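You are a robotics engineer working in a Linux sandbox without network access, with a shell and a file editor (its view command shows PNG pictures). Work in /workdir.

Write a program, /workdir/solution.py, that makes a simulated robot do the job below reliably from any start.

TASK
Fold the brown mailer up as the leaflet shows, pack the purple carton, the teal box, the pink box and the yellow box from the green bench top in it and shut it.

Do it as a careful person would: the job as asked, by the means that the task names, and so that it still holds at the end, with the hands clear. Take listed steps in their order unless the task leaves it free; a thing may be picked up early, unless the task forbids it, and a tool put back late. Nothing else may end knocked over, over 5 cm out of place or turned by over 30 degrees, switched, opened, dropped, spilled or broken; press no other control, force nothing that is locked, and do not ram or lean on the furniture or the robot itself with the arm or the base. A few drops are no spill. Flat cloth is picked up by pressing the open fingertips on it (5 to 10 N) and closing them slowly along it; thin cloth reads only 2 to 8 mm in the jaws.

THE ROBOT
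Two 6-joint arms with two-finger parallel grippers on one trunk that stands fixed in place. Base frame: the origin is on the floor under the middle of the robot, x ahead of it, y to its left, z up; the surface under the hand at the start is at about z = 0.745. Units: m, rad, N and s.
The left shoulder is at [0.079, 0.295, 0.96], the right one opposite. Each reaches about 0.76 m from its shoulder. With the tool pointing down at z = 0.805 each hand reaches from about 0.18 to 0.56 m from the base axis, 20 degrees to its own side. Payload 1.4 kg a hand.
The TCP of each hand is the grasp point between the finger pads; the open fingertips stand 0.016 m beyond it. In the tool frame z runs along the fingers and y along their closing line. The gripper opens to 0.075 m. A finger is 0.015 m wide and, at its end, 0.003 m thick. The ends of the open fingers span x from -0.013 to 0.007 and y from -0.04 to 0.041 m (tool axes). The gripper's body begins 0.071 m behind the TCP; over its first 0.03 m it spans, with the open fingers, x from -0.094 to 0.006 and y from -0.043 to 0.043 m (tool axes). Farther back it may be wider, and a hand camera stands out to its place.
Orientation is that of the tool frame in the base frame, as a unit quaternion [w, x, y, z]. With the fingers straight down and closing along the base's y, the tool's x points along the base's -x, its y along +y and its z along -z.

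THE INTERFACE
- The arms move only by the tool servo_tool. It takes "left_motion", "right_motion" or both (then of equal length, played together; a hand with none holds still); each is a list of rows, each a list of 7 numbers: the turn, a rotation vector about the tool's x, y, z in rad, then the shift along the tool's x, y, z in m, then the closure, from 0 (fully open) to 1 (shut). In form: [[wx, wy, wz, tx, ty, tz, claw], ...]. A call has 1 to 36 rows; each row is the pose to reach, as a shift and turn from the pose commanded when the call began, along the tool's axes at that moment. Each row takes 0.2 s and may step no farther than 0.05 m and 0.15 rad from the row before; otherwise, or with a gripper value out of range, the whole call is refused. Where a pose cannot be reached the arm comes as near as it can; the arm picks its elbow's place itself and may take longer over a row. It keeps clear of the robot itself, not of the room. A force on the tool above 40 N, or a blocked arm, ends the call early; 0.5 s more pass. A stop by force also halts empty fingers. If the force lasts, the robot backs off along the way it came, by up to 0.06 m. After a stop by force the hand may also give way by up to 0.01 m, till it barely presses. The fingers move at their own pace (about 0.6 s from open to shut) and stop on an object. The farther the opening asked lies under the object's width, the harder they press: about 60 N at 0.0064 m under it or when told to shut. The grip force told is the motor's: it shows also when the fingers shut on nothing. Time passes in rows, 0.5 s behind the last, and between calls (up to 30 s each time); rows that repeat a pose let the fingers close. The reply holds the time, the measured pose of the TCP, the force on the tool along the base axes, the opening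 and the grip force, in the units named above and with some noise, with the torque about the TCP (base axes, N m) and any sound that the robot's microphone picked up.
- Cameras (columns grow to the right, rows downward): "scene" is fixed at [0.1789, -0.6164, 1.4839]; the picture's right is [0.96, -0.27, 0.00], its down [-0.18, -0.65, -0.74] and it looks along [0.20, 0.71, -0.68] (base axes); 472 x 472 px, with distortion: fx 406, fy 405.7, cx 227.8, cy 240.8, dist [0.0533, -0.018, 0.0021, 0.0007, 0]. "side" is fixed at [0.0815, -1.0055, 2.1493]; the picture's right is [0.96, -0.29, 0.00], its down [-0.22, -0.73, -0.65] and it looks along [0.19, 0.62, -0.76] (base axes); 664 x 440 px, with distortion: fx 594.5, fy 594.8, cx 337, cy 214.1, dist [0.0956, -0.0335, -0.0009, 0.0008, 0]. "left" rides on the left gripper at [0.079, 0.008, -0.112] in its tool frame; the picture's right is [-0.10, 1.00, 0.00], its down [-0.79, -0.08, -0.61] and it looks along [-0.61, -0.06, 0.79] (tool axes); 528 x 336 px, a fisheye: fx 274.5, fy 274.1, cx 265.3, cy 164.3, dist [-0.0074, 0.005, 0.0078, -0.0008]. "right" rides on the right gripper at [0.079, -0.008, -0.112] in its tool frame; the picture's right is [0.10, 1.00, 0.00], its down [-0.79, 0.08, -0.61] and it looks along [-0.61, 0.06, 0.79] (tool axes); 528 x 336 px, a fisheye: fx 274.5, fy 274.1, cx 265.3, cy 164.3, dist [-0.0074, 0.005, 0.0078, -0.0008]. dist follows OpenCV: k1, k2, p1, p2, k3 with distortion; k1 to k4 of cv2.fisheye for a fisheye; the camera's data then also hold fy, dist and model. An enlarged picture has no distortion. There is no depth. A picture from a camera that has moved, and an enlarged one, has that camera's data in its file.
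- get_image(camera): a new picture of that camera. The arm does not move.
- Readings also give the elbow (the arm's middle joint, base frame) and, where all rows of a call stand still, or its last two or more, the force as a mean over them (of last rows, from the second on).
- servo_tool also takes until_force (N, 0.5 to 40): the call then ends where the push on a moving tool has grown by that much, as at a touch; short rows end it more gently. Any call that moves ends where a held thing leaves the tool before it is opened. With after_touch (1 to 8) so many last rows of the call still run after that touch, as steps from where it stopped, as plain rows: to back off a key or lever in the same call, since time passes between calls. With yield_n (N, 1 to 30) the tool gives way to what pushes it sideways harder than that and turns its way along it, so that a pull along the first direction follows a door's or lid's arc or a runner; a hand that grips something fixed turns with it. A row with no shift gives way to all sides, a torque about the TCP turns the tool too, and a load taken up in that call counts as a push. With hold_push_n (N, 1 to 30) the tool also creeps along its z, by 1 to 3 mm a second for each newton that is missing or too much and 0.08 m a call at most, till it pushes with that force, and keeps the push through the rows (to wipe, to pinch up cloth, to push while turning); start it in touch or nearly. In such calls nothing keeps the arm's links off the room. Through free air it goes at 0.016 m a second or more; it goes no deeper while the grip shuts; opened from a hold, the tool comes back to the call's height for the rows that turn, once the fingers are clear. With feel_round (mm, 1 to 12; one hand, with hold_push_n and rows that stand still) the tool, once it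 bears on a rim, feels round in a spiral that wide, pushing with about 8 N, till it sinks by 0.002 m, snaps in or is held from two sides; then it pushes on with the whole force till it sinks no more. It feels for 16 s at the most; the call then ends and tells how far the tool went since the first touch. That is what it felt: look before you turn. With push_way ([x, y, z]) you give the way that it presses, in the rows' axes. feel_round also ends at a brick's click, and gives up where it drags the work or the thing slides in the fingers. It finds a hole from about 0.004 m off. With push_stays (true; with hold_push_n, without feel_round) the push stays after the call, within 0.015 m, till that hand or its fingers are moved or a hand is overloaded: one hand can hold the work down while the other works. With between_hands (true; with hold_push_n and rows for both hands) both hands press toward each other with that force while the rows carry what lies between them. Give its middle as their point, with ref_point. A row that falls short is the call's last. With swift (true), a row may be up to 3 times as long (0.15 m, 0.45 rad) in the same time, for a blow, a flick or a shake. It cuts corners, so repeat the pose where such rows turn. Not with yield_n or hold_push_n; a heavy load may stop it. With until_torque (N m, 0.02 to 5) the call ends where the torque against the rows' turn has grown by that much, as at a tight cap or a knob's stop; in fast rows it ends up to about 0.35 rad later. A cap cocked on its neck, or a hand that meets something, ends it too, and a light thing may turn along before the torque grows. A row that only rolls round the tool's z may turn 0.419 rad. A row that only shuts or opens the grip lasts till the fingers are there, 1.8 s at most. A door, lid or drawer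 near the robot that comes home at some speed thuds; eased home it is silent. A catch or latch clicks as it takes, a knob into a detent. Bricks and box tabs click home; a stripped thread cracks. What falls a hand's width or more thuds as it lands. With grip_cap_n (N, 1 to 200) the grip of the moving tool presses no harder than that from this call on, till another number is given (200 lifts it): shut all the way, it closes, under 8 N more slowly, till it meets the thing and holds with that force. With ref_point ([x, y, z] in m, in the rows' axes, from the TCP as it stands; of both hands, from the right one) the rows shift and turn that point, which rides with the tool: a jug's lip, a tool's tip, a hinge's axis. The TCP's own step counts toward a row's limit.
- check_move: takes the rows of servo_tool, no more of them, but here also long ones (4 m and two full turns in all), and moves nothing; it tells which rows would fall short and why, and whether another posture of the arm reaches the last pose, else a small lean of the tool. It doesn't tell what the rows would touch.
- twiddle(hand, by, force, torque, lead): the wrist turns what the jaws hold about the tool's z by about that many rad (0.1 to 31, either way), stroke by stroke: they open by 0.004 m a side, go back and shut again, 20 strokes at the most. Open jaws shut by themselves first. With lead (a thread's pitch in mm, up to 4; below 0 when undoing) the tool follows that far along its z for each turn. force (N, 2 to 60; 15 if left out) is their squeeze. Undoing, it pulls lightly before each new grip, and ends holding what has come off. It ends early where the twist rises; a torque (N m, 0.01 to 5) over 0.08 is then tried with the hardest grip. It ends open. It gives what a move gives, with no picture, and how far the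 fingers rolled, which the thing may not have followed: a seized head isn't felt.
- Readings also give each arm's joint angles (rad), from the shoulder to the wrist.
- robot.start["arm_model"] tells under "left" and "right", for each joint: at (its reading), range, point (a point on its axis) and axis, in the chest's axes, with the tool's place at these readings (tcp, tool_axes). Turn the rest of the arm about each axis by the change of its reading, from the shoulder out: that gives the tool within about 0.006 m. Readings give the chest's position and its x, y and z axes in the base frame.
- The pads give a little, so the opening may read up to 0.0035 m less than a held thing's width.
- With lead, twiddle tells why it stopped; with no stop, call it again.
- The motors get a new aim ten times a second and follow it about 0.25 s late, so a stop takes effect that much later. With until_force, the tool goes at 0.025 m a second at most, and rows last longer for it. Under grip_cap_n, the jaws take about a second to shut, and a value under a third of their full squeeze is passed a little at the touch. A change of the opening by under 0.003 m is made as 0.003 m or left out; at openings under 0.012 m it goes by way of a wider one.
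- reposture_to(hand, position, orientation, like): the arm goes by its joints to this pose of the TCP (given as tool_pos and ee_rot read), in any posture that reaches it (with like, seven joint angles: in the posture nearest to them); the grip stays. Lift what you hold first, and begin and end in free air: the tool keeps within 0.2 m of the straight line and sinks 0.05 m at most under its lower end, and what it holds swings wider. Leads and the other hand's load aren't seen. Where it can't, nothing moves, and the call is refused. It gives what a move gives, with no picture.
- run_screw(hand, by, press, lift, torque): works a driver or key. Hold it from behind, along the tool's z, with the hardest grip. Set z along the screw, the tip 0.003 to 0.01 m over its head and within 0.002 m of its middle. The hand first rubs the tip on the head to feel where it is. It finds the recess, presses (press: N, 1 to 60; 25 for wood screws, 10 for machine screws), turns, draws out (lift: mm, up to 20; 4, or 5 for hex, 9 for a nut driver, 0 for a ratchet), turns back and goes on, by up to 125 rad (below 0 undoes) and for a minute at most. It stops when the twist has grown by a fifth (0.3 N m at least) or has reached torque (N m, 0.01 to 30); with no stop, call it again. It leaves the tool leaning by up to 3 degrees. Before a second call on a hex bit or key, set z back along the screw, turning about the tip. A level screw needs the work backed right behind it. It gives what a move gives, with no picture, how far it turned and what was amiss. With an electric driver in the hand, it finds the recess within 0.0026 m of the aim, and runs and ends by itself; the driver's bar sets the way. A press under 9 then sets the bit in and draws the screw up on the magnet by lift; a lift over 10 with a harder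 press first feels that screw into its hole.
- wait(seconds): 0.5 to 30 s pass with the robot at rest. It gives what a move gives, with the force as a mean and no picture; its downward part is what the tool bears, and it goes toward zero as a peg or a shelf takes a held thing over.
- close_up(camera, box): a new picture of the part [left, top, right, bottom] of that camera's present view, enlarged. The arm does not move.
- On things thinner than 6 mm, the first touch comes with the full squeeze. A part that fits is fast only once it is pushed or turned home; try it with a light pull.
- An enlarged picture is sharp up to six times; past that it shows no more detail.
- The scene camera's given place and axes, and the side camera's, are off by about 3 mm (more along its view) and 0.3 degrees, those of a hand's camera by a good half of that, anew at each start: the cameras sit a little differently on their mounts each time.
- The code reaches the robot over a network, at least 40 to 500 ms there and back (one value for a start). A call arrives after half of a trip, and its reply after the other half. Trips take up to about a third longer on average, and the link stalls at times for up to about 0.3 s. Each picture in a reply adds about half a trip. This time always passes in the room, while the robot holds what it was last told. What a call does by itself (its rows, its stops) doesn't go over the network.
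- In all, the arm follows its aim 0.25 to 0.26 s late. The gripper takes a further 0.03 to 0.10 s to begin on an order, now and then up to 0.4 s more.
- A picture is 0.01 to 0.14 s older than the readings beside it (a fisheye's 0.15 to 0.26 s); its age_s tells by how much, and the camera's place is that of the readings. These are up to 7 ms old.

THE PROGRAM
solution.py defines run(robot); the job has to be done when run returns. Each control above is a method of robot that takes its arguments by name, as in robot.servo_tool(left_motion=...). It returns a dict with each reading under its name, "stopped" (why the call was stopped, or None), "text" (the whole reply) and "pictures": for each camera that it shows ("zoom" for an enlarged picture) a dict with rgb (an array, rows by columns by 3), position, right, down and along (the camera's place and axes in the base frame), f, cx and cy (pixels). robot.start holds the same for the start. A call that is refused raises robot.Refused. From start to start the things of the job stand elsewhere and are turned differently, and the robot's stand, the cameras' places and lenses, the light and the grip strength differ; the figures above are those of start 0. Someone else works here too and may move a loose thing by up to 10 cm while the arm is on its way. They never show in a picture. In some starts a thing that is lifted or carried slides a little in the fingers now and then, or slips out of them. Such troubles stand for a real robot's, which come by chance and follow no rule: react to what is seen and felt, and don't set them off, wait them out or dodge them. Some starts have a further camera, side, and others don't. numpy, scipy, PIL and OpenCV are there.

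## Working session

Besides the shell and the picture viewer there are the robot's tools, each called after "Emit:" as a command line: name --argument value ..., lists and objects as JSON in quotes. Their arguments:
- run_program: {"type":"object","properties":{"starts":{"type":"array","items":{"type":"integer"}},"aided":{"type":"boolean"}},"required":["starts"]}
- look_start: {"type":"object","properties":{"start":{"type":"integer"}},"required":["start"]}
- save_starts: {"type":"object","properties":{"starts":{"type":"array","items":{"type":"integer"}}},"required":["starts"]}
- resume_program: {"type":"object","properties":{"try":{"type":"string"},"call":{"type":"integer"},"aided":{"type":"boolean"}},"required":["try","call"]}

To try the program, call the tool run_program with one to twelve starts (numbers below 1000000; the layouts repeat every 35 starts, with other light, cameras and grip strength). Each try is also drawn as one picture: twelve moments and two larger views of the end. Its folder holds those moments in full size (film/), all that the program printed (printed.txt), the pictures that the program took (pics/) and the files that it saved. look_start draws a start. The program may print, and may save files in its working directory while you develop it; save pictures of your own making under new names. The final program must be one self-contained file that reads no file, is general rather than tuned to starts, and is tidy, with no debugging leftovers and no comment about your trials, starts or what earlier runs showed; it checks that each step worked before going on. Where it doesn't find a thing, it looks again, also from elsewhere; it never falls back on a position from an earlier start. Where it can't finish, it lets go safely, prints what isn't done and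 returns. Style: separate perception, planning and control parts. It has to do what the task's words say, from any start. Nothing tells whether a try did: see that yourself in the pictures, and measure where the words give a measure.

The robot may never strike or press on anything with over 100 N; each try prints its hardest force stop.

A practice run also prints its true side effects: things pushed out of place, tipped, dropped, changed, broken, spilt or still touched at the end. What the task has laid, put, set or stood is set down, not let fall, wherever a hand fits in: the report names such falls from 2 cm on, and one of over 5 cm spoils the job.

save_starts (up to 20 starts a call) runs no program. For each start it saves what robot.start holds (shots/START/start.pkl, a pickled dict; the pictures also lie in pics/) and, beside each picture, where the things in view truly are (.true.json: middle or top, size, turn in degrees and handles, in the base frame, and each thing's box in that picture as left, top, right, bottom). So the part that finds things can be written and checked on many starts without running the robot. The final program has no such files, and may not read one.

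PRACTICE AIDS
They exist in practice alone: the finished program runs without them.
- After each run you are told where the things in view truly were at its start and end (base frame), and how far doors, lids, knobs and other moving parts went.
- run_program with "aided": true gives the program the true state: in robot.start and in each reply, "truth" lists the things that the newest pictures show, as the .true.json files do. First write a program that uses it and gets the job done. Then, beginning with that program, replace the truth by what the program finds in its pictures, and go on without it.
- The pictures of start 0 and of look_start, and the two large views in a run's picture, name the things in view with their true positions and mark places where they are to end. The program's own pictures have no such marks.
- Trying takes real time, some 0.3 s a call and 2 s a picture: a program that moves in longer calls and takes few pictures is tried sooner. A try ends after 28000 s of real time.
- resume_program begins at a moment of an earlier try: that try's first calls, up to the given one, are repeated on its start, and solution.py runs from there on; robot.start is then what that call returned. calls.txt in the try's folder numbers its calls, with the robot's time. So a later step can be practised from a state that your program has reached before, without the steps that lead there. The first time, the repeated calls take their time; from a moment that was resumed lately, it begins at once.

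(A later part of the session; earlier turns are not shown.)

```bash
cd /workdir; sed -n 331,700p src/6_job.py
```

```text
        def attempt():
            if self.angles["front"] < 7:
                self.slide_blank()
                self.lift_front_edge()
            else:
                self.push_front_wall()
            self.look(HANDS, unsure)

        self.look(HANDS)
        self.until(lambda: self.angles["front"] > 62, attempt, "the front wall does not stand", 9, unsure)

    def lift_front_edge(self):
        """Pinches the front wall between its crease and its edge, and tips it up."""
        self.rig.move(right=[resting("right")], speed=220)
        self.move(left=[spanning_front(0, WIDEST, height=height) for height in (70, 20, 14)])
        self.move(left=[spanning_front(0, WIDEST, height=6)], speed=50, hold=1)
        self.move(left=[spanning_front(0, WIDEST, height=5)], from_reading=True, hold=1)
        self.move(left=[spanning_front(0, WIDEST, *forces) for forces in ((0, 0), (2, 0), (4, 2), (11, 7), (11, 7), (16, 2))],
                  speed=20, hold=1)
        self.move(left=[spanning_front(0, FRONT_DEPTH + 3, 16, 2).opened(FRONT_DEPTH - 6)], hold=6, grip=12)
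        span = self.hands["left"].width
        self.move(left=[spanning_front(angle, span, 18, -min(4, angle / 6)).opened(span - 6)
                        for angle in np.linspace(7, 33, 4)], spin=41, hold=1)
        self.move(left=[spanning_front(angle, span, 18).opened(span - 6) for angle in (33, 26, 20)], spin=9)
        self.move(left=[spanning_front(20, span + 1, 16).opened(WIDEST), spanning_front(20, WIDEST, 2),
                        spanning_front(20, WIDEST, height=10), spanning_front(13, WIDEST, height=25),
                        spanning_front(0, WIDEST, height=70)], spin=23, speed=80, grip=200)
        self.angles["front"] = 12

    def push_front_wall(self):
        """The left hand holds the base down while the right pushes the wall well past upright."""
        start = min(self.angles["front"], 60)

        def target_at(angle, extra):
            force = np.interp(angle, (12, 30, 90, 143), (0, 3.5, 5, 6)) + extra
            return front_push(angle, force * np.clip((angle - start) / 20, 0, 1))

        def holder(push):
            return HOLDING_DOWN.pressing(-.6 * push.force * (1, 1, 0) - 20 * Z)

        ready = front_push(start, 0).shifted(y=-21)
        self.move(left=[HOLDING_DOWN.shifted(z=90), HOLDING_DOWN.shifted(z=24)], right=[resting("right").moved(inverse(self.place))])
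        self.move(left=[HOLDING_DOWN.shifted(z=7), HOLDING_DOWN, HOLDING_DOWN.pressing(-3 * Z), holder(ready)], speed=40, hold=1)
        self.move(right=[ready.shifted(z=85), ready.shifted(z=22)])
        self.move(right=[ready], speed=50, hold=1)
        self.rig.settle("right")
        extra = self.push_over("right", target_at, [start, *[a for a in (40, 75, 110, 143) if a > start + 10]], holder)
        self.rig.wait(12)
        path = [front_push(angle, max(0, (6 + extra) * (angle - 88) / 55)) for angle in (135, 125, 115, 105, 95, 85, 70)]
        self.move(right=path, left=[holder(target) for target in path], speed=40, hold=1)
        self.move(right=[fingertip((75, -115, 125), (20, -95, 90)), resting("right").moved(inverse(self.place))])
        self.move(left=[HOLDING_DOWN.pressing(-2 * Z), HOLDING_DOWN.shifted(z=15), HOLDING_DOWN.shifted(z=110)], speed=120)
        self.angles["front"] = 82

    def raise_back_wall(self):
        unsure = {"front": (45, 110), "back": (-3, 100)}

        def attempt():
            self.turn_back_wall()
            self.look(HANDS, unsure)

        self.until(lambda: self.angles["back"] > 52, attempt, "the back wall does not stand", 3, unsure)

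    def turn_back_wall(self):
        """The right hand props the blank up, and the left takes the back wall and turns it over."""
        start, front = self.bench.for_back, self.angles["front"]
        self.rig.move(left=[resting("left")])
        self.grasp("right", front_hold(front), 40, (1, 5), 55)
        self.rig.move(start, right=[front_hold(front).shifted(z=3)], speed=80)
        self.rig.move(propped(start, 24), right=[front_hold(front - 5.5)], speed=100, spin=29, hold=1)
        try:
            self.rig.move(propped(start, 24), left=[back_hold(0, 20, -185, 95).opened(60), back_hold(0).opened(60)], hold=1)
            self.shut("left", (1, 8))
        except Failed:
            self.release("left", 60)
            self.rig.move(start, right=[front_hold(front)], speed=100, spin=29)
            self.place = start
            raise
        self.release("right", 40, 35)
        self.rig.move(left=[back_turn(start, angle) for angle in np.linspace(0, 138, 19)[1:]], speed=80, spin=29, hold=1)
        self.rig.wait(15)
        self.place = on_bench(420, start[1, 3], -88)
        self.move(left=[back_hold(angle).pressing(-(1 + (angle - 85) / 27) * Z) for angle in (125, 110, 95, 85)],
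                  spin=23, hold=1)
        self.release("left", 30, 60)
        self.angles["back"] = 68

    # ---- The ears and side walls -----------------------------------------------------

    def fold_ears(self):
        for hand in HANDS:
            ears = [f"{hand} front ear", f"{hand} back ear"]
            unsure = {"front": (45, 110), "back": (40, 100), **dict.fromkeys(ears, (-20, 130))}

            def attempt():
                self.hold_front_wall(OTHER[hand])
                self.look([hand], {"back": (40, 100)})
                for wall, ear in zip(("front", "back"), ears):
                    if self.angles[ear] < 60:
                        self.fold_ear(hand, wall)
                self.rig.move(**{hand: [resting(hand)]})
                self.release(OTHER[hand])
                self.look(HANDS, unsure)

            self.until(lambda: min(self.angles[ear] for ear in ears) >= 60, attempt, f"a {hand} ear stands out", 4, unsure)

    def hold_front_wall(self, hand):
        [[taken], [upright]] = [for_hand(hand, [handle(angle)])[hand] for angle in (self.angles["front"], 90)]
        self.rig.move(**{hand: [resting(hand)]}, speed=220)
        self.grasp(hand, taken, 40, (1, 5), 85)
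        self.bring(hand, upright, self.bench.for_folding, 14)
        self.angles["front"] = 90

    def fold_ear(self, hand, wall):
        ear, wall_angle, top = f"{hand} {wall} ear", self.angles[wall], 148
        start = max(0, self.angles[ear])
        ready, leaving = ear_push(wall, wall_angle, start, 0, 14), ear_push(wall, wall_angle, 55, 0)
        self.move(**for_hand(hand, [ready.shifted(60, 0, 90), ready.shifted(50, 0, 10), ready]))
        self.move(**for_hand(hand, [ear_push(wall, wall_angle, angle) for angle in np.linspace(start, top, 15)]), speed=60, hold=6)
        self.move(**for_hand(hand, [ear_push(wall, wall_angle, angle, max(0, (angle - 80) / (top - 80)))
                                    for angle in np.linspace(top, 55, 7)[1:]]), speed=50)
        self.move(**for_hand(hand, [leaving.shifted(50, 0, 10), leaving.shifted(70, 0, 80)]))
        self.angles[ear] = 82

    def roll_sides(self):
        for hand in ("right", "left"):
            unsure = {f"{hand} outer": (-3, 95), f"{hand} top": (-3, 100), f"{hand} inner": (-3, 110),
                      "front": (45, 100), "back": (40, 100)}

            def attempt():
                self.roll_side(hand, *(self.hold_back_ear() if hand == "right" else self.hold_right_wall(self.bench.for_left_side)))
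                self.release(OTHER[hand])
                self.look(HANDS, unsure)

            self.until(lambda: self.angles[f"{hand} inner"] > 75 and self.angles[f"{hand} outer"] > 80, attempt,
                       f"the {hand} side wall is not locked", 3, unsure)

    def hold_back_ear(self):
        """The left hand pulls the back wall upright by its ear. Returns the hold and the far edge."""
        self.rig.move(left=[resting("left")], speed=220)
        self.grasp("left", ear_hold(self.angles["back"], self.angles["left back ear"]).mirrored(), 40, (1, 5))
        hold = ear_hold(90, 88).mirrored()
        self.bring("left", hold, self.bench.for_folding, 4)
        self.angles.update({"back": 90, "left back ear": 88})
        self.look(["right"], {"back": (70, 100)})
        return hold, -240

    def hold_right_wall(self, place):
        self.rig.move(right=[resting("right")], speed=220)
        self.grasp("right", side_hold(45), 34, (6.5, 12), 80)
        hold = Target(inverse(self.place) @ self.hands["right"].tip, 0)
        self.bring("right", hold, place, 8)
        self.look(["left"])
        return hold, 99

    def roll_side(self, hand, hold, far_edge):
        """The holding hand tips the side up; the other gets under it and rolls it over the ears."""
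        holder = OTHER[hand]
        tipped = turn_about(far_edge * X, Y, np.sign(far_edge) * np.degrees(56 / (242 + abs(far_edge))))
        self.move(**{holder: [hold, hold.moved(tipped)]},
                  **for_hand(hand, [side_jaws(np.array([275, -10, height]), 60, 0) for height in (90, 14)]))
        self.move(**for_hand(hand, [side_jaws(np.array([215, -10, 14]), 60, 0)]), speed=80, hold=1)
        self.move(**{holder: [hold, hold.pressing(-9 * Z)]}, **for_hand(hand, [side_roll(18, 6)]), speed=50, hold=1)
        self.move(**for_hand(hand, [side_roll(outer, outer * 8 / 15 - 1) for outer in range(30, 91, 15)]), speed=60, hold=1)
        self.move(**for_hand(hand, [side_roll(90, curl, np.interp(curl, (48, 90, 120, 165), (30, 42, 42, 20)))
                                    for curl in (60, 75, 90, 105, 120, 135, 145, 155, 165)]), speed=60, hold=1)
        self.move(**for_hand(hand, [side_hold(38, 14)]), hold=4, grip=200)
        for height, grip in ((38, 15), (28, 15), (18, 13), (8, 10)):
            self.move(**for_hand(hand, [side_hold(height, 14).pressing(-1.6 * grip * Z)]), speed=12, hold=2, grip=grip)
            if "click" in self.rig.heard:
                break
        self.move(**for_hand(hand, [side_hold(height + 4, 14)]), grip=200)
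        self.release(hand, 24, 110)
        self.angles.update({f"{hand} outer": 90, f"{hand} top": 85, f"{hand} inner": 95, f"{hand} front ear": 90,
                            f"{hand} back ear": 90, "front": 88, "back": 88})

    # ---- Packing ---------------------------------------------------------------------

    def pack(self):
        if apart(self.place, self.bench.for_folding)[0] > 20 or apart(self.place, self.bench.for_folding)[1] > 10:
            self.hold_right_wall(self.bench.for_folding)
            self.release("right")
        for name in PACKING:
            box = self.boxes[name]
            self.until(lambda: box.packed, lambda: self.pack_box(box), f"the {name} is not in the mailer", 5)
        self.rig.move(left=[resting("left")], speed=220)

    def pack_box(self, box):
        arm, others = self.hands["left"].arm, self.others(box)
        choices = [(arm.margins([box.place @ grasp])[0], index) for index, grasp in enumerate(packing_grasps(box))
                   if can_take(arm, [box.place], grasp, self.bench, others, .06)[0]]
        if not choices:
            return self.park(box)
        if max(choices)[1]:
            box.place = box.place @ turn_about(np.zeros(3), Z, 180)
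        grasp = packing_grasps(box)[0]
        if not self.hover("left", box, grasp):
            return None
        self.look(["right"])
        self.rig.move(right=[resting("right")], speed=220)
        held = Target(self.pick("left", box, grasp, grasp, box.size[1]))
        goal, start = held.moved(self.place @ packed_pose(box)), self.hands["left"].aim
        above = goal.backed(85)
        beside = above.shifted(*self.place[:3, :3] @ (-165 - PACKING[box.name][0], 0, 0))
        try:
            low = carrying_height(box, beside.tip, others)
            self.rig.move(left=[start.shifted(z=low), beside.shifted(z=start.tip[2, 3] + low + 5 - beside.tip[2, 3]),
                                beside, above], speed=130, hold=1, carrying=True)
            self.rig.move(left=[goal.backed(32)], speed=70, hold=1, carrying=True)
            self.rig.settle("left")
            self.set_down("left", goal, 9)
        except Slipped:
            self.carrier = None
            print(f"The {box.name} has slipped.")
        box.packed = self.shows_inside(box, above)
        if not box.packed:
            self.let_go()
            self.find(box)
        return None

    def shows_inside(self, box, above):
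        self.rig.move(left=[above.opened(WIDEST).shifted(z=25)], hold=1)
        point = search_box([self.eyes.whole("left")], box, self.place[:2, 3], 40)
        self.rig.move(left=[above.shifted(*self.place[:3, :3] @ (-200, 0, 25))], speed=200)
        return point is not None and (np.abs(carried(inverse(self.place), point)[:2]) < (85, 55)).all()

    # ---- The lid ---------------------------------------------------------------------

    def shut_lid(self):
        unsure = {"lid": (-10, 95), "tuck": (-5, 150), "left wing": (-5, 140), "right wing": (-5, 140)}

        def attempt():
            self.look(HANDS, unsure)
            self.hold_right_wall(self.bench.for_folding)
            self.fold_wing("left")
            self.release("right")
            self.rig.move(left=[self.hands["left"].aim.pressing(-6 * Z)], hold=1)
            self.angles["left wing"] = 172
            self.look(["right"], {"lid": (-12, 12)})
            self.fold_tuck()
            self.fold_wing("right")
            self.leave_wing("right")
            self.angles["right wing"] = 93
            self.look(["right"], {"lid": (-12, 12), "tuck": (-5, 110), "right wing": (-5, 140)})
            self.close_lid()
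            self.look(HANDS, {"lid": (-10, 95)})

        self.until(lambda: self.angles["lid"] > 85, attempt, "the lid is not shut", 1)

    def fold_wing(self, hand):
        """Folds a wing flat against the lid, and ends pinching both."""
        ready = wing_push(0, 0, 14).opened(0)
        self.rig.move(**{hand: [resting(hand).opened(0)]}, speed=220)
        self.move(**for_hand(hand, [ready.backed(50), ready]))
        self.move(**for_hand(hand, [wing_push(angle) for angle in range(0, 151, 15)]), speed=60, hold=1)
        self.move(**for_hand(hand, [WING_PINCH]), hold=3, grip=200)
        if not 4 < self.hands[hand].width < 8:
            raise Failed(f"the {hand} wing is not folded")

    def leave_wing(self, hand, frame=np.eye(4), lever=40):
        path = [wing_push(angle, max(0, (angle - 97) / 53), lever=lever).moved(frame) for angle in range(165, 70, -15)]
        self.move(**for_hand(hand, path), speed=50)
        self.rig.move(**{hand: [self.hands[hand].aim.backed(70), resting(hand)]})

    def fold_tuck(self):
        pinch = self.aim("left").relaxed()

        def target_at(angle, extra):
            return tuck_push(angle, np.interp(angle, (0, 30, 90, 130), (0, 2.6, 3.8, 4.6)) + extra)

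        def holder(push):
            return pinch.pressing(-.5 * push.force * (1, 1, 0) - 6 * Z)

        ready = tuck_push(0, 0, 12)
        self.move(right=[ready.shifted(x=140), ready])
        self.push_over("right", target_at, [0, 45, 90, 125], holder)
        path = [tuck_push(angle, max(0, (angle - 68) / 13)) for angle in range(115, 45, -13)]
        self.move(right=path, left=[holder(target) for target in path], speed=50)
        self.move(right=[path[-1].shifted(z=15), path[-1].shifted(x=170, z=15)])
        self.angles["tuck"] = 63

    def close_lid(self):
        """The left hand tips the lid; the right squeezes the tuck in, guides it home and presses."""
        pinch, tipped = self.aim("left").relaxed(), 42
        self.move(left=[pinch.moved(lid_turn(angle)).pressing(-6 * Z) for angle in np.linspace(6, tipped, 6)],
                  speed=50, spin=17, hold=1)

        def tuck_jaws(angle, force, gap=0):
            push = force * inward("tuck", {**WALLS_UP, "lid": tipped, "tuck": angle})
            return lid_jaws(on_lid("tuck", tipped, angle, 44, gap), 7, np.interp(angle, (80, 105), (68, 58)), force=push)

        start = min(self.angles["tuck"], 75)
        ready = tuck_jaws(start, 0, 22)
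        self.move(right=[ready.shifted(170, 0, 30), ready])
        self.move(right=[tuck_jaws(start, 0, 2), tuck_jaws(80, 1.2), tuck_jaws(92, 2.2), tuck_jaws(105, 3)], speed=50, hold=1)
        self.move(right=[tuck_jaws(105, 0).pressing(-3 * Z).opened(36)], hold=5, grip=14)
        span = max(self.hands["right"].width, 40)
        self.leave_wing("left", lid_turn(tipped), 26)
        reach = span / 2 / sind(32.5)
        self.move(right=[lid_jaws(on_lid("tuck", lid, 115, reach), lid - 32.5, span, force=-2.5 * Z).opened(36)
                         for lid in (46, 52, 58, 66, 69)], speed=40, spin=17, hold=1)

        def pressing(lid, slope, opening, force, gap=0):
            return lid_jaws(on_lid("lid", lid, 90, reach, gap), slope, min(opening, WIDEST), True, -force * Z)

        self.move(right=[pressing(70, 28, span + 4, 3), pressing(71, 20, span + 10, 3), pressing(72, 8, span + 18, 3),
                         pressing(73, 0, WIDEST, 3)], speed=40, spin=17, hold=1, grip=200)
        self.move(right=[pressing(lid, 0, WIDEST, force) for lid, force in ((80, 3), (90, 5), (90, 14))],
                  speed=40, spin=17, hold=2)
        self.move(right=[pressing(90, 0, WIDEST, 0, gap) for gap in (0, 15, 120)])
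        self.angles.update({"lid": 90, "tuck": 90, "left wing": 92, "right wing": 92})


def run(robot):
    job = Job(robot)
    steps = job.steps()
    for index, (_, step) in enumerate(steps):
        try:
            step()
        except (Failed, robot.Refused) as failure:
            print(f"Stopped: {failure}. Not done: {'; '.join(name for name, _ in steps[index:])}.")
            try:
                job.let_go()
            except (Failed, robot.Refused) as further:
                print(f"The hands could not be taken clear: {further}.")
            return
    print("The mailer is folded, packed and shut.")
```

```bash
cd /workdir; cat src/3_perception.py
```

```text
# ======================================================================================
# Perception
# ======================================================================================

# Colours as log(red / green) and log(blue / green), less the bench top's values in that camera.
COLOURS = {"bench": (0, 0), "card": (.36, -.14), "grey": (.2, .1), "floor": (.31, .02), "wood": (.62, -.45),
           "purple": (.44, .6), "teal": (-.42, .12), "pink": (.52, .2), "yellow": (.33, -.75)}


def tint_of(rgb):
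    logs = np.log(cv2.GaussianBlur(rgb.astype(np.float32), (0, 0), 0.8) + 5)
    return np.dstack([logs[..., 0] - logs[..., 1], logs[..., 2] - logs[..., 1]])


def bench_tint(rgb):
    """A camera's tint of the bench: the one at which bench, card and grey all have their peaks."""
    tints, edges = tint_of(rgb).reshape(-1, 2), np.arange(-1, 1.01, .02)
    counts = np.histogram2d(*tints.T, bins=[edges, edges])[0].astype(np.float32)
    counts = np.log(cv2.GaussianBlur(counts, (0, 0), 1.2) + 3)
    score = sum(weight * np.roll(counts, -np.round(np.array(COLOURS[name]) / .02).astype(int), (0, 1))
                for name, weight in (("bench", 2), ("card", 1), ("grey", 1)))
    return edges[list(np.unravel_index(score.argmax(), score.shape))] + .01


def sample(image, pixels, outside=0.0):
    pixels = np.float32(np.clip(pixels, -9, 9999))
    flat = pixels.reshape(-1, 2)
    rows = np.pad(flat, ((0, -len(flat) % 512), (0, 0))).reshape(-1, 512, 2)
    values = cv2.remap(image, rows, None, cv2.INTER_LINEAR, borderValue=outside)
    return values.ravel()[:len(flat)].reshape(pixels.shape[:-1])


def camera_pose(picture):
    axes = np.column_stack([picture["right"], picture["down"], picture["along"]])
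    return pose(Rotation.from_matrix(axes).as_matrix(), np.array(picture["position"]) * 1000)


class Lens:
    """How a camera maps points to pixels."""

    def __init__(self, picture):
        self.height, self.width = picture["rgb"].shape[:2]
        self.focal = np.array([picture["f"], picture.get("fy", picture["f"])])
        self.centre = np.array([picture["cx"], picture["cy"]])
        self.fisheye = picture.get("model") == "fisheye"
        self.distortion = picture.get("dist")

    def project(self, points):
        """The pixels of points that are given in the camera's frame."""
        if self.fisheye:
            radius = length(points[..., :2])[..., None] + 1e-9
            angle = np.arctan2(radius, points[..., 2:])
            bent = angle * np.polyval([*self.distortion[::-1], 1], np.minimum(angle ** 2, 2))
            return points[..., :2] / radius * bent * self.focal + self.centre
        plane = points[..., :2] / np.maximum(points[..., 2:], 20)
        if self.distortion is not None:
            k1, k2, p1, p2, k3 = self.distortion
            square = np.minimum((plane ** 2).sum(-1, keepdims=True), 2)
            plane = (plane * (np.polyval([k3, k2, k1, 1], square) + 2 * plane @ [[p2], [p1]]) + square * [p2, p1])
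        return plane * self.focal + self.centre


class View:
    """A picture with its camera's true pose, and for each pixel the share of each colour."""

    def __init__(self, picture, place, tint):
        self.lens, self.place, self.rgb = Lens(picture), place, picture["rgb"]
        tints = tint_of(self.rgb) - np.float32(tint)
        on_bench_top = length(tints) < .09
        if on_bench_top.mean() > .05:
            tints -= np.median(tints[on_bench_top], axis=0)
        gaps = np.array([((tints - np.float32(colour)) ** 2).sum(2) for colour in COLOURS.values()])
        weights = np.exp((gaps.min(0) - gaps) / .008)
        self.share = dict(zip(COLOURS, weights / weights.sum(0)))
        self.warmth = tints[..., 0] - .4 * tints[..., 1]
        self.light = self.rgb.sum(2).astype(np.float32) + 15
        usual = np.average(self.light, weights=self.share["bench"] + 1e-3)
        self.share["label"] = (self.share["grey"] + self.share["floor"]) * np.clip(4 * self.light / usual - 4, 0, 1)

    def project(self, points, place=None):
        return self.lens.project(carried(inverse(self.place if place is None else place), points))

    def pixel_size(self, point):
        return length(point - self.place[:3, 3]) / self.lens.focal[0]

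    def card_evidence(self):
        return 1.15 * self.share["card"] - 0.85 * self.share["bench"] - 0.15

    def box_evidence(self, box):
        """For the box's colour and its white label, neutral where fingers may hide it, else against."""
        share = self.share
        own, dull = share[box.colour], share["grey"] + share["floor"]
        if box.colour == "yellow":      # blurred into label or bench, it looks like a thin line of card
            own = own + .7 * (share["card"] + share["wood"]) * (cv2.GaussianBlur(share["card"], (0, 0), 4) < .55)
        return 2.3 * own + dull + .4 * share["label"] - 1

    def dark_lines(self, pixel_size):
        """How much darker than the card around it each pixel is."""
        light, card, wide = self.light, self.share["card"], 4 / pixel_size
        around = cv2.GaussianBlur(card, (0, 0), wide)
        plain = cv2.GaussianBlur(light * card, (0, 0), wide) / (around + 1e-3) + 1
        darker = np.log(plain / cv2.GaussianBlur(light, (0, 0), 1.2 / pixel_size))
        return np.clip(darker, 0, .3) * np.clip(4 * around - 1.8, 0, 1)


class Overlap:
    """Scores outlines by the evidence that they cover in a view, in square mm at the object."""

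    def __init__(self, view, evidence, centre, finest):
        self.view, size = view, view.pixel_size(centre)
        self.scale = min(1, size / finest)
        self.evidence = cv2.resize(evidence, None, fx=self.scale, fy=self.scale, interpolation=cv2.INTER_AREA)
        self.pixel_area = (size / self.scale) ** 2

    def mask(self, points, counts=None):
        """The pixels inside outlines of so many points each; without counts, inside their hull."""
        pixels = (self.view.project(points) + .5) * self.scale - .5
        pixels = np.int32(np.round(np.clip(pixels, -2000, 3000) * 16))
        mask = np.zeros(self.evidence.shape, np.uint8)
        for outline in [cv2.convexHull(pixels)] if counts is None else np.split(pixels, np.cumsum(counts)[:-1]):
            cv2.fillPoly(mask, [outline], 1, cv2.LINE_8, 4)
        return mask

    def score(self, points, counts=None):
        mask = self.mask(points, counts)
        return cv2.mean(self.evidence, mask)[0] * cv2.countNonZero(mask) * self.pixel_area


def climb(score, start, steps, halvings):
    """Pattern search for the values near the start with the highest score."""
    best, top, steps = np.array(start, float), score(start), np.array(steps, float)
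    for _ in range(halvings + 1):
        for _ in range(8):
            before = best
            for move in np.diag(steps):
                for trial in (best + move, best - move):
                    value = score(trial)
                    if value > top:
                        best, top = trial, value
                        break
            if best is before:
                break
            value = score(2 * best - before)
            if value > top:
                best, top = 2 * best - before, value
        steps /= 2
    return best


def bench_grid(xs, ys):
    return np.stack(np.meshgrid(xs, ys, [BENCH_HEIGHT], indexing="ij"), -1)[:, :, 0]


def search_mailer(views, angles, yaws):
    """The mailer's rough place, from a search over the whole bench."""
    grid = bench_grid(np.arange(230, 600, 18), np.arange(-260, 340, 18)).reshape(-1, 3)
    maps = [cv2.GaussianBlur(view.card_evidence(), (0, 0), 8 / view.pixel_size(Arm.CENTRE)) for view in views]
    surface, found = folded(SURFACE, angles)[::2], []
    for yaw in yaws:
        points = grid[:, None] + surface @ on_bench(0, 0, yaw)[:3, :3].T
        scores = sum(sample(image, view.project(points)).mean(1) for view, image in zip(views, maps))
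        found.append((scores.max(), *grid[scores.argmax(), :2], yaw))
    return on_bench(*max(found)[1:])


OUTLINE_COUNTS = [len(outline) for outline in OUTLINES.values()]


def fit_mailer(views, place, angles, unsure):
    """Refines the mailer's place and the angles in `unsure`, each within its range.

    Also returns how badly the result agrees with the pictures: the share of it that shows bench.
    """
    centre, names = place[:3, 3], list(unsure)
    overlaps = [Overlap(view, view.card_evidence(), centre, 1.4) for view in views]
    lines = [view.dark_lines(view.pixel_size(centre)) for view in views]
    low, high = np.array([unsure[name] for name in names], float).reshape(-1, 2).T
    expected = np.r_[bench_place(place), np.clip([angles.get(name, 0) for name in names], low, high)]

    def state(values):
        return on_bench(*values[:3]), {**angles, **dict(zip(names, values[3:]))}

    def score(values):
        if (values[3:] < low).any() or (values[3:] > high).any():
            return -np.inf
        where, folds = state(values)
        points = carried(where, folded(OUTLINES, folds))
        total = sum(overlap.score(points, OUTLINE_COUNTS) for overlap in overlaps) - np.abs(values - expected).sum()
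        if any(name in FLUTED_EDGES for name in names):
            edges = carried(where, folded(FLUTED_EDGES, folds))
            total += 70 * sum(sample(image, view.project(edges)).sum() for view, image in zip(views, lines))
        return total

    values = expected.copy()
    for steps, halvings in (((12, 12, 4, 8), 2), ((3, 3, 1, 3), 3)):
        values = climb(score, values, [*steps[:3], *[steps[3]] * len(names)], halvings)
        for index in range(3, len(values)) if halvings == 2 else ():
            trials = [np.r_[values[:index], angle, values[index + 1:]]
                      for angle in np.arange(low[index - 3], high[index - 3], 3)]
            values = max([values, *trials], key=score)
    place, angles = state(values)
    surface = carried(place, folded(SURFACE, angles))
    bench, card = [sum(sample(view.share[name], view.project(surface)).sum() for view in views)
                   for name in ("bench", "card")]
    return place, angles, (bench + 1) / (bench + card + 1)


def aim_camera(view, blank):
    """Turns and shifts a camera until the flat blank roughly lies where the picture shows it."""
    overlap = Overlap(view, view.card_evidence(), blank[:3, 3], 3)
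    points = carried(blank, folded(OUTLINES, {}))

    def change(values):
        axes, eye = rotation(np.radians(values[:3])), view.place[:3, 3]
        return pose(axes, eye - axes @ eye + values[3:])

    values = climb(lambda v: overlap.score(carried(change(v), points), OUTLINE_COUNTS) - 20 * np.abs(v).sum(),
                   np.zeros(6), (2, 2, 2, 8, 8, 8), 2)
    return inverse(change(values)) @ view.place


def fit_camera(view, blank, place, looseness):
    """A camera's pose from the flat blank's border, or None where too little of that is seen."""
    points, normals = carried(blank, BORDER + Z * CARD / 2), BORDER_NORMALS @ blank[:3, :3].T
    points[:, 2] -= np.sign(((place[:3, 3] - points) * normals).sum(1)) * CARD / 2
    prior, so_far = np.diag(1 / (looseness * np.repeat([10, .05], 3)) ** 2), np.zeros(6)
    for reach in (20, 12, 8, 5, 4, 3):
        pixels = view.project(points, place)
        across = unit(view.project(points + np.cross(Z, normals), place) - pixels)[:, ::-1] * (1, -1)
        across *= np.sign((across * (view.project(points + normals, place) - pixels)).sum(1))[:, None]
        offsets = np.arange(-reach - 3, reach + 3.1, .5)
        lines = pixels[:, None] + across[:, None] * offsets[:, None]
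        warmth = sample(view.warmth, lines)
        drop = warmth[:, :-8] - warmth[:, 8:]
        drop *= (sample(view.share["card"], lines[:, :-8]) > .1) & (sample(view.share["bench"], lines[:, 8:]) > .3)
        offsets = offsets[4:-4]
        peak = (drop * (1 - .3 * np.abs(offsets) / reach)).argmax(1)
        height = drop[np.arange(len(peak)), peak]
        weights = np.clip(drop - height[:, None] / 2, 0, None) * (np.abs(offsets - offsets[peak, None]) < 3)
        seen = height > .18
        if seen.sum() < 70:
            return None
        misses = (weights @ offsets)[seen] / weights.sum(1)[seen]
        nudges = [pose(rotation(nudge[3:]), nudge[:3]) for nudge in np.eye(6) * 1e-4]
        slopes = np.array([((view.project(points, place @ nudge) - pixels) * across).sum(1)[seen] / 1e-4
                           for nudge in nudges]).T
        step, stiffness = np.zeros(6), prior * (reach if reach > 8 else .1)
        for scale in (1, .25, .25, .25, .25):
            left = misses - slopes @ step
            trust = 1 / (1 + (left / (reach * scale)) ** 2)
            step = np.linalg.solve(slopes.T @ (slopes * trust[:, None]) + stiffness,
                                   slopes.T @ (trust * misses) - stiffness @ so_far)
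        place, so_far = place @ pose(rotation(step[3:]), step[:3]), so_far + step
    return place if np.median(np.abs(left)) < .6 else None


def top_view(views, colours, grid):
    """The highest share of some colours that any view shows at each point of a grid."""
    return np.max([sample(sum(view.share[name] for name in colours), view.project(grid)) for view in views], axis=0)


def measure_bench(views):
    """The bench's front edge, the foot of the leaflet that stands on it, and its left end."""
    xs, ys = np.arange(100, 900, 5), np.arange(-150, 750, 5)
    green = cv2.blur(top_view(views, ["bench"], bench_grid(xs, ys)), (3, 3)) > .7
    front = np.percentile([xs[column][0] for column in green.T if column.any()], 20)
    back = np.median([xs[column][-1] for column in green.T[(ys > -120) & (ys < 100)] if column.any()] or [front + 480])
    left = np.median([ys[row][-1] for row in green[(xs > front + 30) & (xs < 600)] if row.any()])
    return Bench(front, back, left)


def search_box(views, box, near=None, reach=150):
    """Where a patch of the box's colour lies on bench or card, if one does."""
    xs, ys = np.arange(120, 840, 3), np.arange(-600, 700, 3)
    if near is not None:
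        xs, ys = near[0] + np.arange(-reach - 60, reach + 60, 3), near[1] + np.arange(-reach - 60, reach + 60, 3)
    grid = bench_grid(xs, ys)
    colour = cv2.GaussianBlur(top_view(views, [box.colour], grid + Z * box.size[2] * .8), (0, 0), 6)
    ground = cv2.blur(top_view(views, ["bench", "card"], grid), (41, 41))
    score = colour * np.clip(4 * ground - .6, 0, 1)
    row, column = np.unravel_index(score.argmax(), score.shape)
    return grid[row, column] if score[row, column] > .04 else None


def fit_box(views, box, point, height):
    """The place of a box near a point, or None where its outline does not fit there."""
    evidence = [view.box_evidence(box) for view in views]
    overlaps = [Overlap(view, image, point, .7) for view, image in zip(views, evidence)]

    def score(values):
        corners = carried(on_bench(*values, height), box.corners)
        return sum(overlap.score(corners) for overlap in overlaps)

    trials = itertools.product(point[0] + np.arange(-36, 37, 12), point[1] + np.arange(-36, 37, 12), (0, 45, 90, 135))
    rough = [climb(score, trial, (6, 6, 12), 1) for trial in sorted(trials, key=score)[-5:]]
    place = on_bench(*climb(score, max(rough, key=score), (2, 2, 4), 3), height)
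    inside = carried(place, np.array(list(itertools.product(np.linspace(-.48, .48, 13), np.linspace(-.48, .48, 9),
                                                            (.2, .95)))) * box.size)
    pixels = [view.project(inside) for view in views]
    own = max(sample(view.share[box.colour], where).mean() for view, where in zip(views, pixels))
    match = max(sample(image, where, -1).mean() for image, where in zip(evidence, pixels))
    return place if own > .08 and match > .2 else None
```

```bash
cd /workdir; grep -n "^def " dev/ops.py; awk '/^def side/,/^def wing/' dev/ops.py | head -120; ls runs | tail -30
```

```text
2:def other(h): return 'left' if h=='right' else 'right'
3:def SG(h): return 1 if h=='right' else -1
4:def width(b,h): return b.last[h+'_grip_width']*1000
5:def O(b,p,le,az,roll,w=0,F=(0,0,0),m=1):
9:def park(b,h,z=170): return Wp(pose(DOWN,[.30,-.27*SG(h),.745+z/1000]),0)
10:def hold_wp(b,p,z,N,le=35,w=75): return b.T([p[0],p[1],z],lean(le,(0,1)),(0,-1,0),w,F=(0,0,-N))
11:def hold(b,h,p,N=20,le=35,w=75,zs=(120,30)):
14:def unhold(b,h,p,le=35,w=75,z=100):
16:def drag(b,h,p,W1,N=10,le=35,w=75):
21:def drag2(b,W1,N=8,r=130,v=.06):
33:def pinch_frame(A,B,panel,th,tilt,z0=2.8):
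37:def pinch_axes(u,tilt,sgn):
39:def popup(b,h,A,B,panel,tilt,sgn,top=42,N=12,cap=6,bump=7,under=6,key=None,No=2):
55:def chk(h,W,p,R,ang,w=0,other=None,skip=()):
58:def press(b,h,p,o,N,w=0,zs=(90,25),tag='hold'):
62:def lift(b,h,p,o,w=0,z=100,tag='up'):
64:def K(b,pan,ang,x,y,o,f,out=3,m=1,w=0,zmin=7):
67:def soft(b,h,n):
70:def push(b,h,fn,stages,holder=None,v=.05,tag='push',extra=0,settle=2,step=8):
81:def wall_grip(a,x=45,depth=22,pan='front',side=1):
83:def tilted(W,pitch=0,roll=0,dz=0):
85:def dwell(b,s,hs=H):
87:def holder(b,P,o,N=20,w=0,k=.6):
89:def table(t,rows):
91:def eg(th,be,tx=108,ty=100): return grasp('back',dict(back=th),(-tx,ty),(cd(be),-sd(be)),-1)
92:def ev(h,T,w=3):
96:def propped(W,al): return about(W,tf(W,[.24,.053,0]),W[:3,:3]@[-94,162,0],al)
97:def handle(h,a=90,x=65,depth=42,le=20):
99:def take(b,h,a,N=14,to=None,**k):
103:def ear(b,h,wall,a,top=148,r=40,z=19):
112:def drop(b,h,G,w=30):
114:def ear_grip(h,a,e):
117:def roll_side(b,h,G,pivot,N=10,pics=()):
124:def lock(b,h):
143:def SW(b,h,p,lam,tau,w=0,F=(0,0,0),grip=None):
147:def side(b,h,fo,c,k=1,y=-10,s=30):
153:def LW(b,h,p,w=0,F=(0,0,0),grip=None,le=68,az=0):
156:def wing_wp(b,h,e,k=1,out=3,s=40,z=122):
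159:def wing(b,h,w=5.6):
165:def unwing(b,h):
168:def wedge(b,lid,t,lam=None,dt=48,dl=43,F=(0,0,0),rear=False,sink=0):
174:def jaws(b,a,c,w=None,grip=None,F=(0,0,0),at=0):
178:def lidW(W,l): return about(W,tf(W,[0,.059,.0694]),W[:3,0],l)
179:def shut(b,t0,A,r=44,w1=68,l1=42,x=30):
def side(b,h,fo,c,k=1,y=-10,s=30):
    ang=dict(outerR=fo,topR=c/2,innerR=c/2);t=fo+c;lam,tau=table(t,[(0,60,0),(60,55,5),(135,22,15),(195,18,20),(250,0,20),(270,0,20)]);kk=max(0,90-lam+17-t)
    p=on('innerR',ang,240-s*cd(kk),y,2+s*sd(kk));n=panel_frames(ang)['innerR'][:3,2];f=np.interp(t,[0,135,270],[.3,.7,1.8])*k
    w=min(75,np.interp(t,[138,165],[0,1])*(np.interp(t,[200,245],[118,104])-p[0])/cd(lam));return SW(b,h,p,lam,tau,w,f*n)

BOX=dict(front=90,back=90,**{k+s:90 for k in('front_ear','back_ear','outer','top','inner') for s in 'RL'})
def LW(b,h,p,w=0,F=(0,0,0),grip=None,le=68,az=0):
    """front pad at p, the hand coming from its own side"""
    e=O(b,np.array(p)+[0,w/2,0],le,az,180,w if grip is None else grip,F,SG(h));return e
def wing_wp(b,h,e,k=1,out=3,s=40,z=122):
054_start24
055_start1
055_start2
055_start3
055_start4
055_start5
055_start6
055_start7
055_start8
056_start24
057_start24
058_start24
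059_start24
060_start24
061_start24
062_start24
063_start24
064_start24
065_start24
066_start24
067_start24
068_start0
068_start19
068_start21
068_start24
069_start0
069_start19
069_start21
069_start24
070_start19
```

```bash
cd /workdir; cat tools/lg.sh; W=200 sh tools/lg.sh 069_start24 240 275 "zzzz"; ls runs/069_start24 runs/069_start24/film
```

```text
# lg.sh run from to [grep -v pattern]
awk -v a=$2 -v b=$3 '{n=substr($1,2)+0} n>=a&&n<=b' /workdir/runs/$1/log.txt | grep -v -E " (CAM|ARM) |${4:-zzzz}" | cut -c1-${W:-190}
#240 568s fold_ears l(-200 -77 230)e(-0 -1 2) r(170 -71 230)e(-1 2 6) | 
#244 568s LOOK fold_ears d(0.8 0.5 -0.2) f=86/89 b=64/64 Rfe=85/89 Rbe=77/78 mis 0.002 0.6s 
#244 568s == STEP roll the side walls in | 
#245 574s hold_back_ear l(-263 -96 180)e(-0 3 -1) | 
#246 578s grasp l(-101 48 39)e(1 2 -0) | f=82
#247 579s grasp l(-101 48 39)e(3 1 -1) | 
#248 581s grasp l(-101 48 39)e(2 -1 -3) | 
#249 583s shut l(-101 48 39)e(1 -1 -4)w2.0 | 
#250 584s bring l(-97 27 32)e(2 -10 -4)w2.0 | b=87 Lbe=86 M(379 -7 2 -88 1)
#251 586s bring l(-96 32 30)e(2 -5 -3)F(0 0 -4)w2.0 | b=89 M(384 -4 2 -88 0)
#255 586s LOOK hold_back_ear d(1.7 0.3 -1.0) b=90/90 mis 0.003 0.1s 
#256 594s roll_side l(-100 32 47)e(-1 -5 -4)w2.0 r(275 -10 14)e(-0 1 -3) | Louter=3 b=82 M(387 -7 21 -86 8)
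#257 596s roll_side r(215 -10 14)e(-1 -3 -3) | 
#258 598s roll_side l(-96 32 30)e(5 -1 -3)F(0 0 -9)w2.2 r(212 -10 26)e(2 -1 -3) | Router=14 Rtop=8 Rinner=7 Louter=1 b=90 M(390 -12 2 -86 1)
#259 602s roll_side r(71 -10 103)e(-1 -3 -3)F(-0 0 -1) | 
#260 606s roll_side r(90 -10 26)e(11 -10 -10)r(-2 -2 -0)F(1 -0 -3) | Router=3 Rtop=33
#261 608s roll_side r(95 -10 38)e(12 1 -10)w2.0 | Rfe=86 Lfe=84 M(394 -14 8 -85 4)
#262 610s roll_side r(95 -10 38)e(-1 -13 -26)r(-4 0 1)F(0 0 -24)w2.6 | Rfe=89 f=90 M(386 -12 1 -89 0)
#263 612s roll_side r(95 -10 28)e(1 -15 -20)r(-4 0 1)F(0 0 -24)w2.6 | f=92
#264 615s roll_side r(95 -10 18)e(2 -14 -10)r(-4 0 0)F(0 0 -21)w2.6 | 
#265 617s roll_side r(95 -10 8)e(2 -12 -2)r(-3 0 0)F(0 0 -16)w2.9 | 
#266 619s roll_side r(95 -10 12)e(9 -10 -5)r(-3 -0 -0)w2.0 | 
#267 623s release r(261 -85 180)e(-1 -1 2) | f=80
#268 627s release l(-269 -85 180)e(-3 5 -2) | Rinner=-1
#269 631s roll_sides l(-204 -70 230)e(3 -1 1) r(166 -70 230)e(-2 2 4) | 
#273 631s LOOK roll_sides d(1.6 -0.5 -0.1) Router=2/3 Rtop=-3/33 Rinner=40/-1 f=84/80 b=79/90 mis 0.002 0.8s !! OFF
#274 638s hold_back_ear l(-279 -84 180)e(1 1 -3) | 
#275 642s grasp l(-96 32 31)e(1 -2 -1) | b=80 Lbe=77
runs/069_start24:
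calls.txt
film
film.png
fric.pkl
log.txt
looks.pkl
pics
printed.txt
solution.py
states.pkl

runs/069_start24/film:
00_0s.png
01_31s.png
02_52s.png
03_85s.png
04_116s.png
05_174s.png
06_216s.png
07_302s.png
08_379s.png
09_536s.png
10_631s.png
11_735s.png
```

```bash
cd /workdir; sed -n 112,146p dev/ops.py; for r in 047 048 049 050; do echo == $r; tail -25 runs/${r}_start24/solution.py | cut -c1-260 | tail -14; grep -i -E "side|roll|lock|tip|under" runs/${r}_start24/log.txt | cut -c1-230 | head -24; done
```

```text
def drop(b,h,G,w=30):
    T=b.aim(h);b.go(**{h:[Wp(T,0),Wp(T,w),Wp(T,w),Wp(off(T,z=-70),w),Wp(park(b,h).T,w)]},tag='drop');b.track()
def ear_grip(h,a,e):
    m=SG(h);pan='back_ear'+'RL'[m<0];g=[grasp(pan,{'back':a,pan:e},(m*122,88),(-m*sd(42),-cd(42)),s) for s in(1,-1)]
    return min(g,key=lambda g:g[1,0])
def roll_side(b,h,G,pivot,N=10,pics=()):
    o=other(h);m=SG(h);ro=np.degrees(56/(242+pivot));Wr=about(b.W,tf(b.W,[-m*pivot/1000,0,0]),b.W[:3,1],-m*ro)
    b.go(**{o:[Wp(b.W@G,0),Wp(Wr@G,0)],h:[SW(b,h,(275,-10,z),60,0) for z in(90,14)]},tag='roll')
    b.go(**{h:SW(b,h,(215,-10,14),60,0)},v=.08,hold=1,quiet=True)
    b.go(**{o:[Wp(b.W@G,0),Wp(b.W@G,0,F=(0,0,-N))],h:side(b,h,18,6)},v=.05,hold=1,tag='flat');b.track()
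    b.go(**{h:[side(b,h,*p) for p in[(30,14),(45,22),(60,30),(75,38),(90,48)]]},v=.06,hold=1,tag='outer')
    lock(b,h)
def lock(b,h):
    cs=(60,75,90,105,120,135)
    for k in range(3):
        for P in(cs,(145,155,165)):
            Q=[]
            for c in P:
                q=side(b,h,90,c,s=np.interp(c,[48,90,120,165],[30,42,42,20]));t=panel_frames(dict(outerR=90,topR=c/2,innerR=c/2))['innerR'][:3,0]*[SG(h),1,1]
                q.wr+=Wp(q.T,F=b.D(t*np.interp(c,[100,135],[0,2.5]))).wr;Q.append(q)
            b.go(**{h:Q},v=.06,hold=1,tag=str(P[-1]))
        Z=lambda z,n=0:SW(b,h,(94.7,-10,z),0,14,F=(0,0,-n));o=other(h);keep=Wp(b.aim(o),0);keep.wr=b.wr[o].copy()
        while b.go(**{h:Z(38),o:keep},hold=4,tag='squeeze',grip_cap_n=200)['stopped']: pass
        ok=False
        for z,c in((38,15),(28,15),(18,13),(8,10)):
            r=b.go(**{h:[Z(z,1.6*c)]},hold=2,v=.012,tag=f'cap{c} z{z}',grip_cap_n=c);ok='click' in r['text']
            if ok: b.say(r['heard']);break
        b.go(**{h:Z(z+4)},tag='rest')
        if ok: b.go(**{h:Wp(b.aim(h),24)},hold=3,tag='open',grip_cap_n=200);b.track();return
        break
    raise Abort
def SW(b,h,p,lam,tau,w=0,F=(0,0,0),grip=None):
    """inner pad at p (right-hand mirror coordinates), tool leaning lam outward and tau toward the robot"""
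    m=SG(h);z=-np.array([m*sd(lam),-sd(tau)*cd(lam),cd(tau)*cd(lam)]);R=frame(z,[0,-1,0]);y=R[:,1]*np.sign(R[0,1]*m)
    return Wp(b.W@pose(R,(np.array(p)*[m,1,1]+y*w/2)/1000),w if grip is None else grip,F=b.D(np.array(F)*[m,1,1]),at=(0,-np.sign(R[0,1]*m)*w/2,0))
== 047
    b.go(right=[Wp(tilted(W,dz=3)@g,0),Wp(propped(W,al)@g2,0)],w=.5,v=.1,hold=1,tag='prop')
    b.go(left=[Wp(propped(W,al)@eg(0,be_,x,y),60) for be_,x,y in((20,185,95),(be,118,108))],hold=1,tag='at');b.see((-100,100,100),130)
    b.go(left=Wp(T,0),hold=4,tag='grip')
    if width(b,'left')>8 and b.truth: b.see((-100,100,100),130,'side');return
    G=propped(W,al)@g2;b.go(right=[Wp(G,40),Wp(G,40),Wp(off(G,z=-50),40),park(b,'right',200)],tag='free');b.see((0,50,60),250)
    def A(t,k=1):
        y,x,a=table(t,[(0,-48,.40,al),(30,-60,.40,al*.5),(60,-75,.41,0),(100,-88,.42,0),(140,-88,.42,0)]);Wt=Wf(y,x);M=k*(.03+.002*t)
        return Wp(propped(Wt,a)@E(t),0,F=(0,0,-M/.118),M=Wt[:3,0]*M*.6)
    t0=0
    for t in(30,60,100,138):
        b.go(left=[A(s) for s in np.linspace(t0,t,5)[1:]],v=.08,w=.5,hold=1,tag=f't{t}');t0=t
    b.track();b.see((0,0,60),220);dwell(b,20,['left'])
    T=[Wp(Wf(-88,.42)@E(t),0,F=(0,0,-1-2*(t-85)/55)) for t in(125,110,95,85)];b.go(left=T,w=.4,hold=1,tag='back')
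    T=T[-1].T;b.go(left=[Wp(T,30),Wp(T,30),Wp(off(T,z=-60),30),park(b,'left')],tag='off');b.track();b.see((0,20,60),220)
== 048
import sys; sys.path.insert(0,'/workdir/dev')
from ops import *
RESUME=('047_start24',52)
@guarded
def run(robot):
    b=start(robot,24,RESUME);Wf=lambda y,x=.40:flat(x,.04,np.radians(y));be=29;E=lambda th:eg(th,be,118,108)
    for i in range(4): dwell(b,30,['left'])
    T=[Wp(Wf(-88,.42)@E(t),0,F=(0,0,-1-2*(t-85)/55)) for t in(125,110,95,85)];b.go(left=T,w=.4,hold=1,tag='back')
    T=T[-1].T;b.go(left=[Wp(T,30),Wp(T,30),Wp(off(T,z=-60),30),park(b,'left')],right=Wp(pose(DOWN,[.25,-.42,.95]),0),tag='off');b.track();b.see((0,20,60),220);b.log('')
    for i in range(2): dwell(b,30,[])
== 049
RESUME=('048_start24',58)
@guarded
def run(robot):
    b=start(robot,24,RESUME);b.W=flat(.418,.034,np.radians(-88))
    take(b,'right',76,to=flat(.385,0,-np.pi/2))
    ear(b,'left','front',90);ear(b,'left','back',76);b.see((-60,0,40),130,'side');b.track()
    G=handle('right');b.go(right=[Wp(b.W@G,0),Wp(tilted(b.W,roll=7)@G,0)],left=[SW(b,'left',(275,-10,z),60,0) for z in(90,14)],tag='roll')
    b.go(left=SW(b,'left',(215,-10,14),60,0),v=.08,hold=1,tag='under')
    b.go(right=[Wp(b.W@G,0),Wp(b.W@G,0,F=(0,0,-14))],left=side(b,'left',18,6),v=.05,hold=1,tag='flat');b.track()
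    for P in([(30,14),(45,22)],[(60,30),(75,38),(90,48)],[(90,c) for c in(60,75,90)],[(90,c) for c in(105,120,135)],[(90,c) for c in(150,165,176)]):
        b.go(left=[side(b,'left',*p) for p in P],v=.06,hold=1,tag=str(P[-1]))
        if P[-1][1] in(90,135): b.see((-90,0,60),110,'side')
    T=side(b,'left',90,176,0).T;b.go(left=Wp(T,0),hold=4,tag='squeeze')
    b.go(left=[Wp(T,25),Wp(T,25),Wp(off(T,z=-60),25),park(b,'left')],tag='off');b.see((-60,0,40),130,'side')
#74 roll l(-275 -11 15) e(0 -1 1) r(-1 -0 0) F(0.2 0.0 -0.4) R(3 -4 3) w0.2 r(73 -57 48) e(3 2 -0) r(0 -1 -0) F(-0.8 -0.3 -0.4) R(-3 3 -2) w2.0 | [0.387, -0.007, 0.769] -91.0 9 back=64.5 front=84.0 Rback_ear=-0.7 Rfront_ear=-0.6 R
#75 under l(-211 -11 12) e(4 -1 -2) r(-1 -0 -0) F(-2.6 0.1 1.4) R(-4 5 -5) w0.2 | [0.387, -0.006, 0.769] -91.0 9 front=84.0 Lback_ear=16.6 Lfront_ear=84.4 Rback_ear=-0.7 Rfront_ear=-0.6 Router=2.1 Rwall_top=2.3
== 050
import sys; sys.path.insert(0,'/workdir/dev')
from ops import *
RESUME=('049_start24',67)
@guarded
def run(robot):
    b=start(robot,24,RESUME)
    ear(b,'left','back',69);b.go(left=park(b,'left'),quiet=True);drop(b,'right',None)
    take(b,'left',b.ang().get('front',85))
    ear(b,'right','front',90);ear(b,'right','back',b.ang().get('back',66));b.go(right=park(b,'right'),quiet=True);drop(b,'left',None);b.see((0,0,40),150)
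    A=b.ang();g=b.W@ear_grip('left',A.get('back',66),A.get('Lback_ear',80))
    b.go(left=[Wp(off(g,z=-z),40) for z in(70,0)],hold=1,quiet=True);b.go(left=Wp(g,0),hold=3,tag='eargrip');b.track()
    G=ear_grip('left',90,88);b.go(left=Wp(b.W@G,0,F=(0,0,-4)),v=.05,hold=1,tag='upright');b.track()
    roll_side(b,'right',G,240,8,(135,));b.see((60,0,40),130)
#94 roll l(-102 27 42) e(-2 -5 -4) r(-1 1 0) F(0.4 1.5 -1.4) R(5 4 -2) w2.6 r(277 -10 12) e(2 0 -2) r(0 0 0) F(-0.9 -0.0 -0.6) R(-3 -5 3) w0.0 | [0.395, -0.008, 0.761] -83.0 6 back=78.2 front=83.7 Lback_ear=82.6 Lfront_ear=84.3 Li
```

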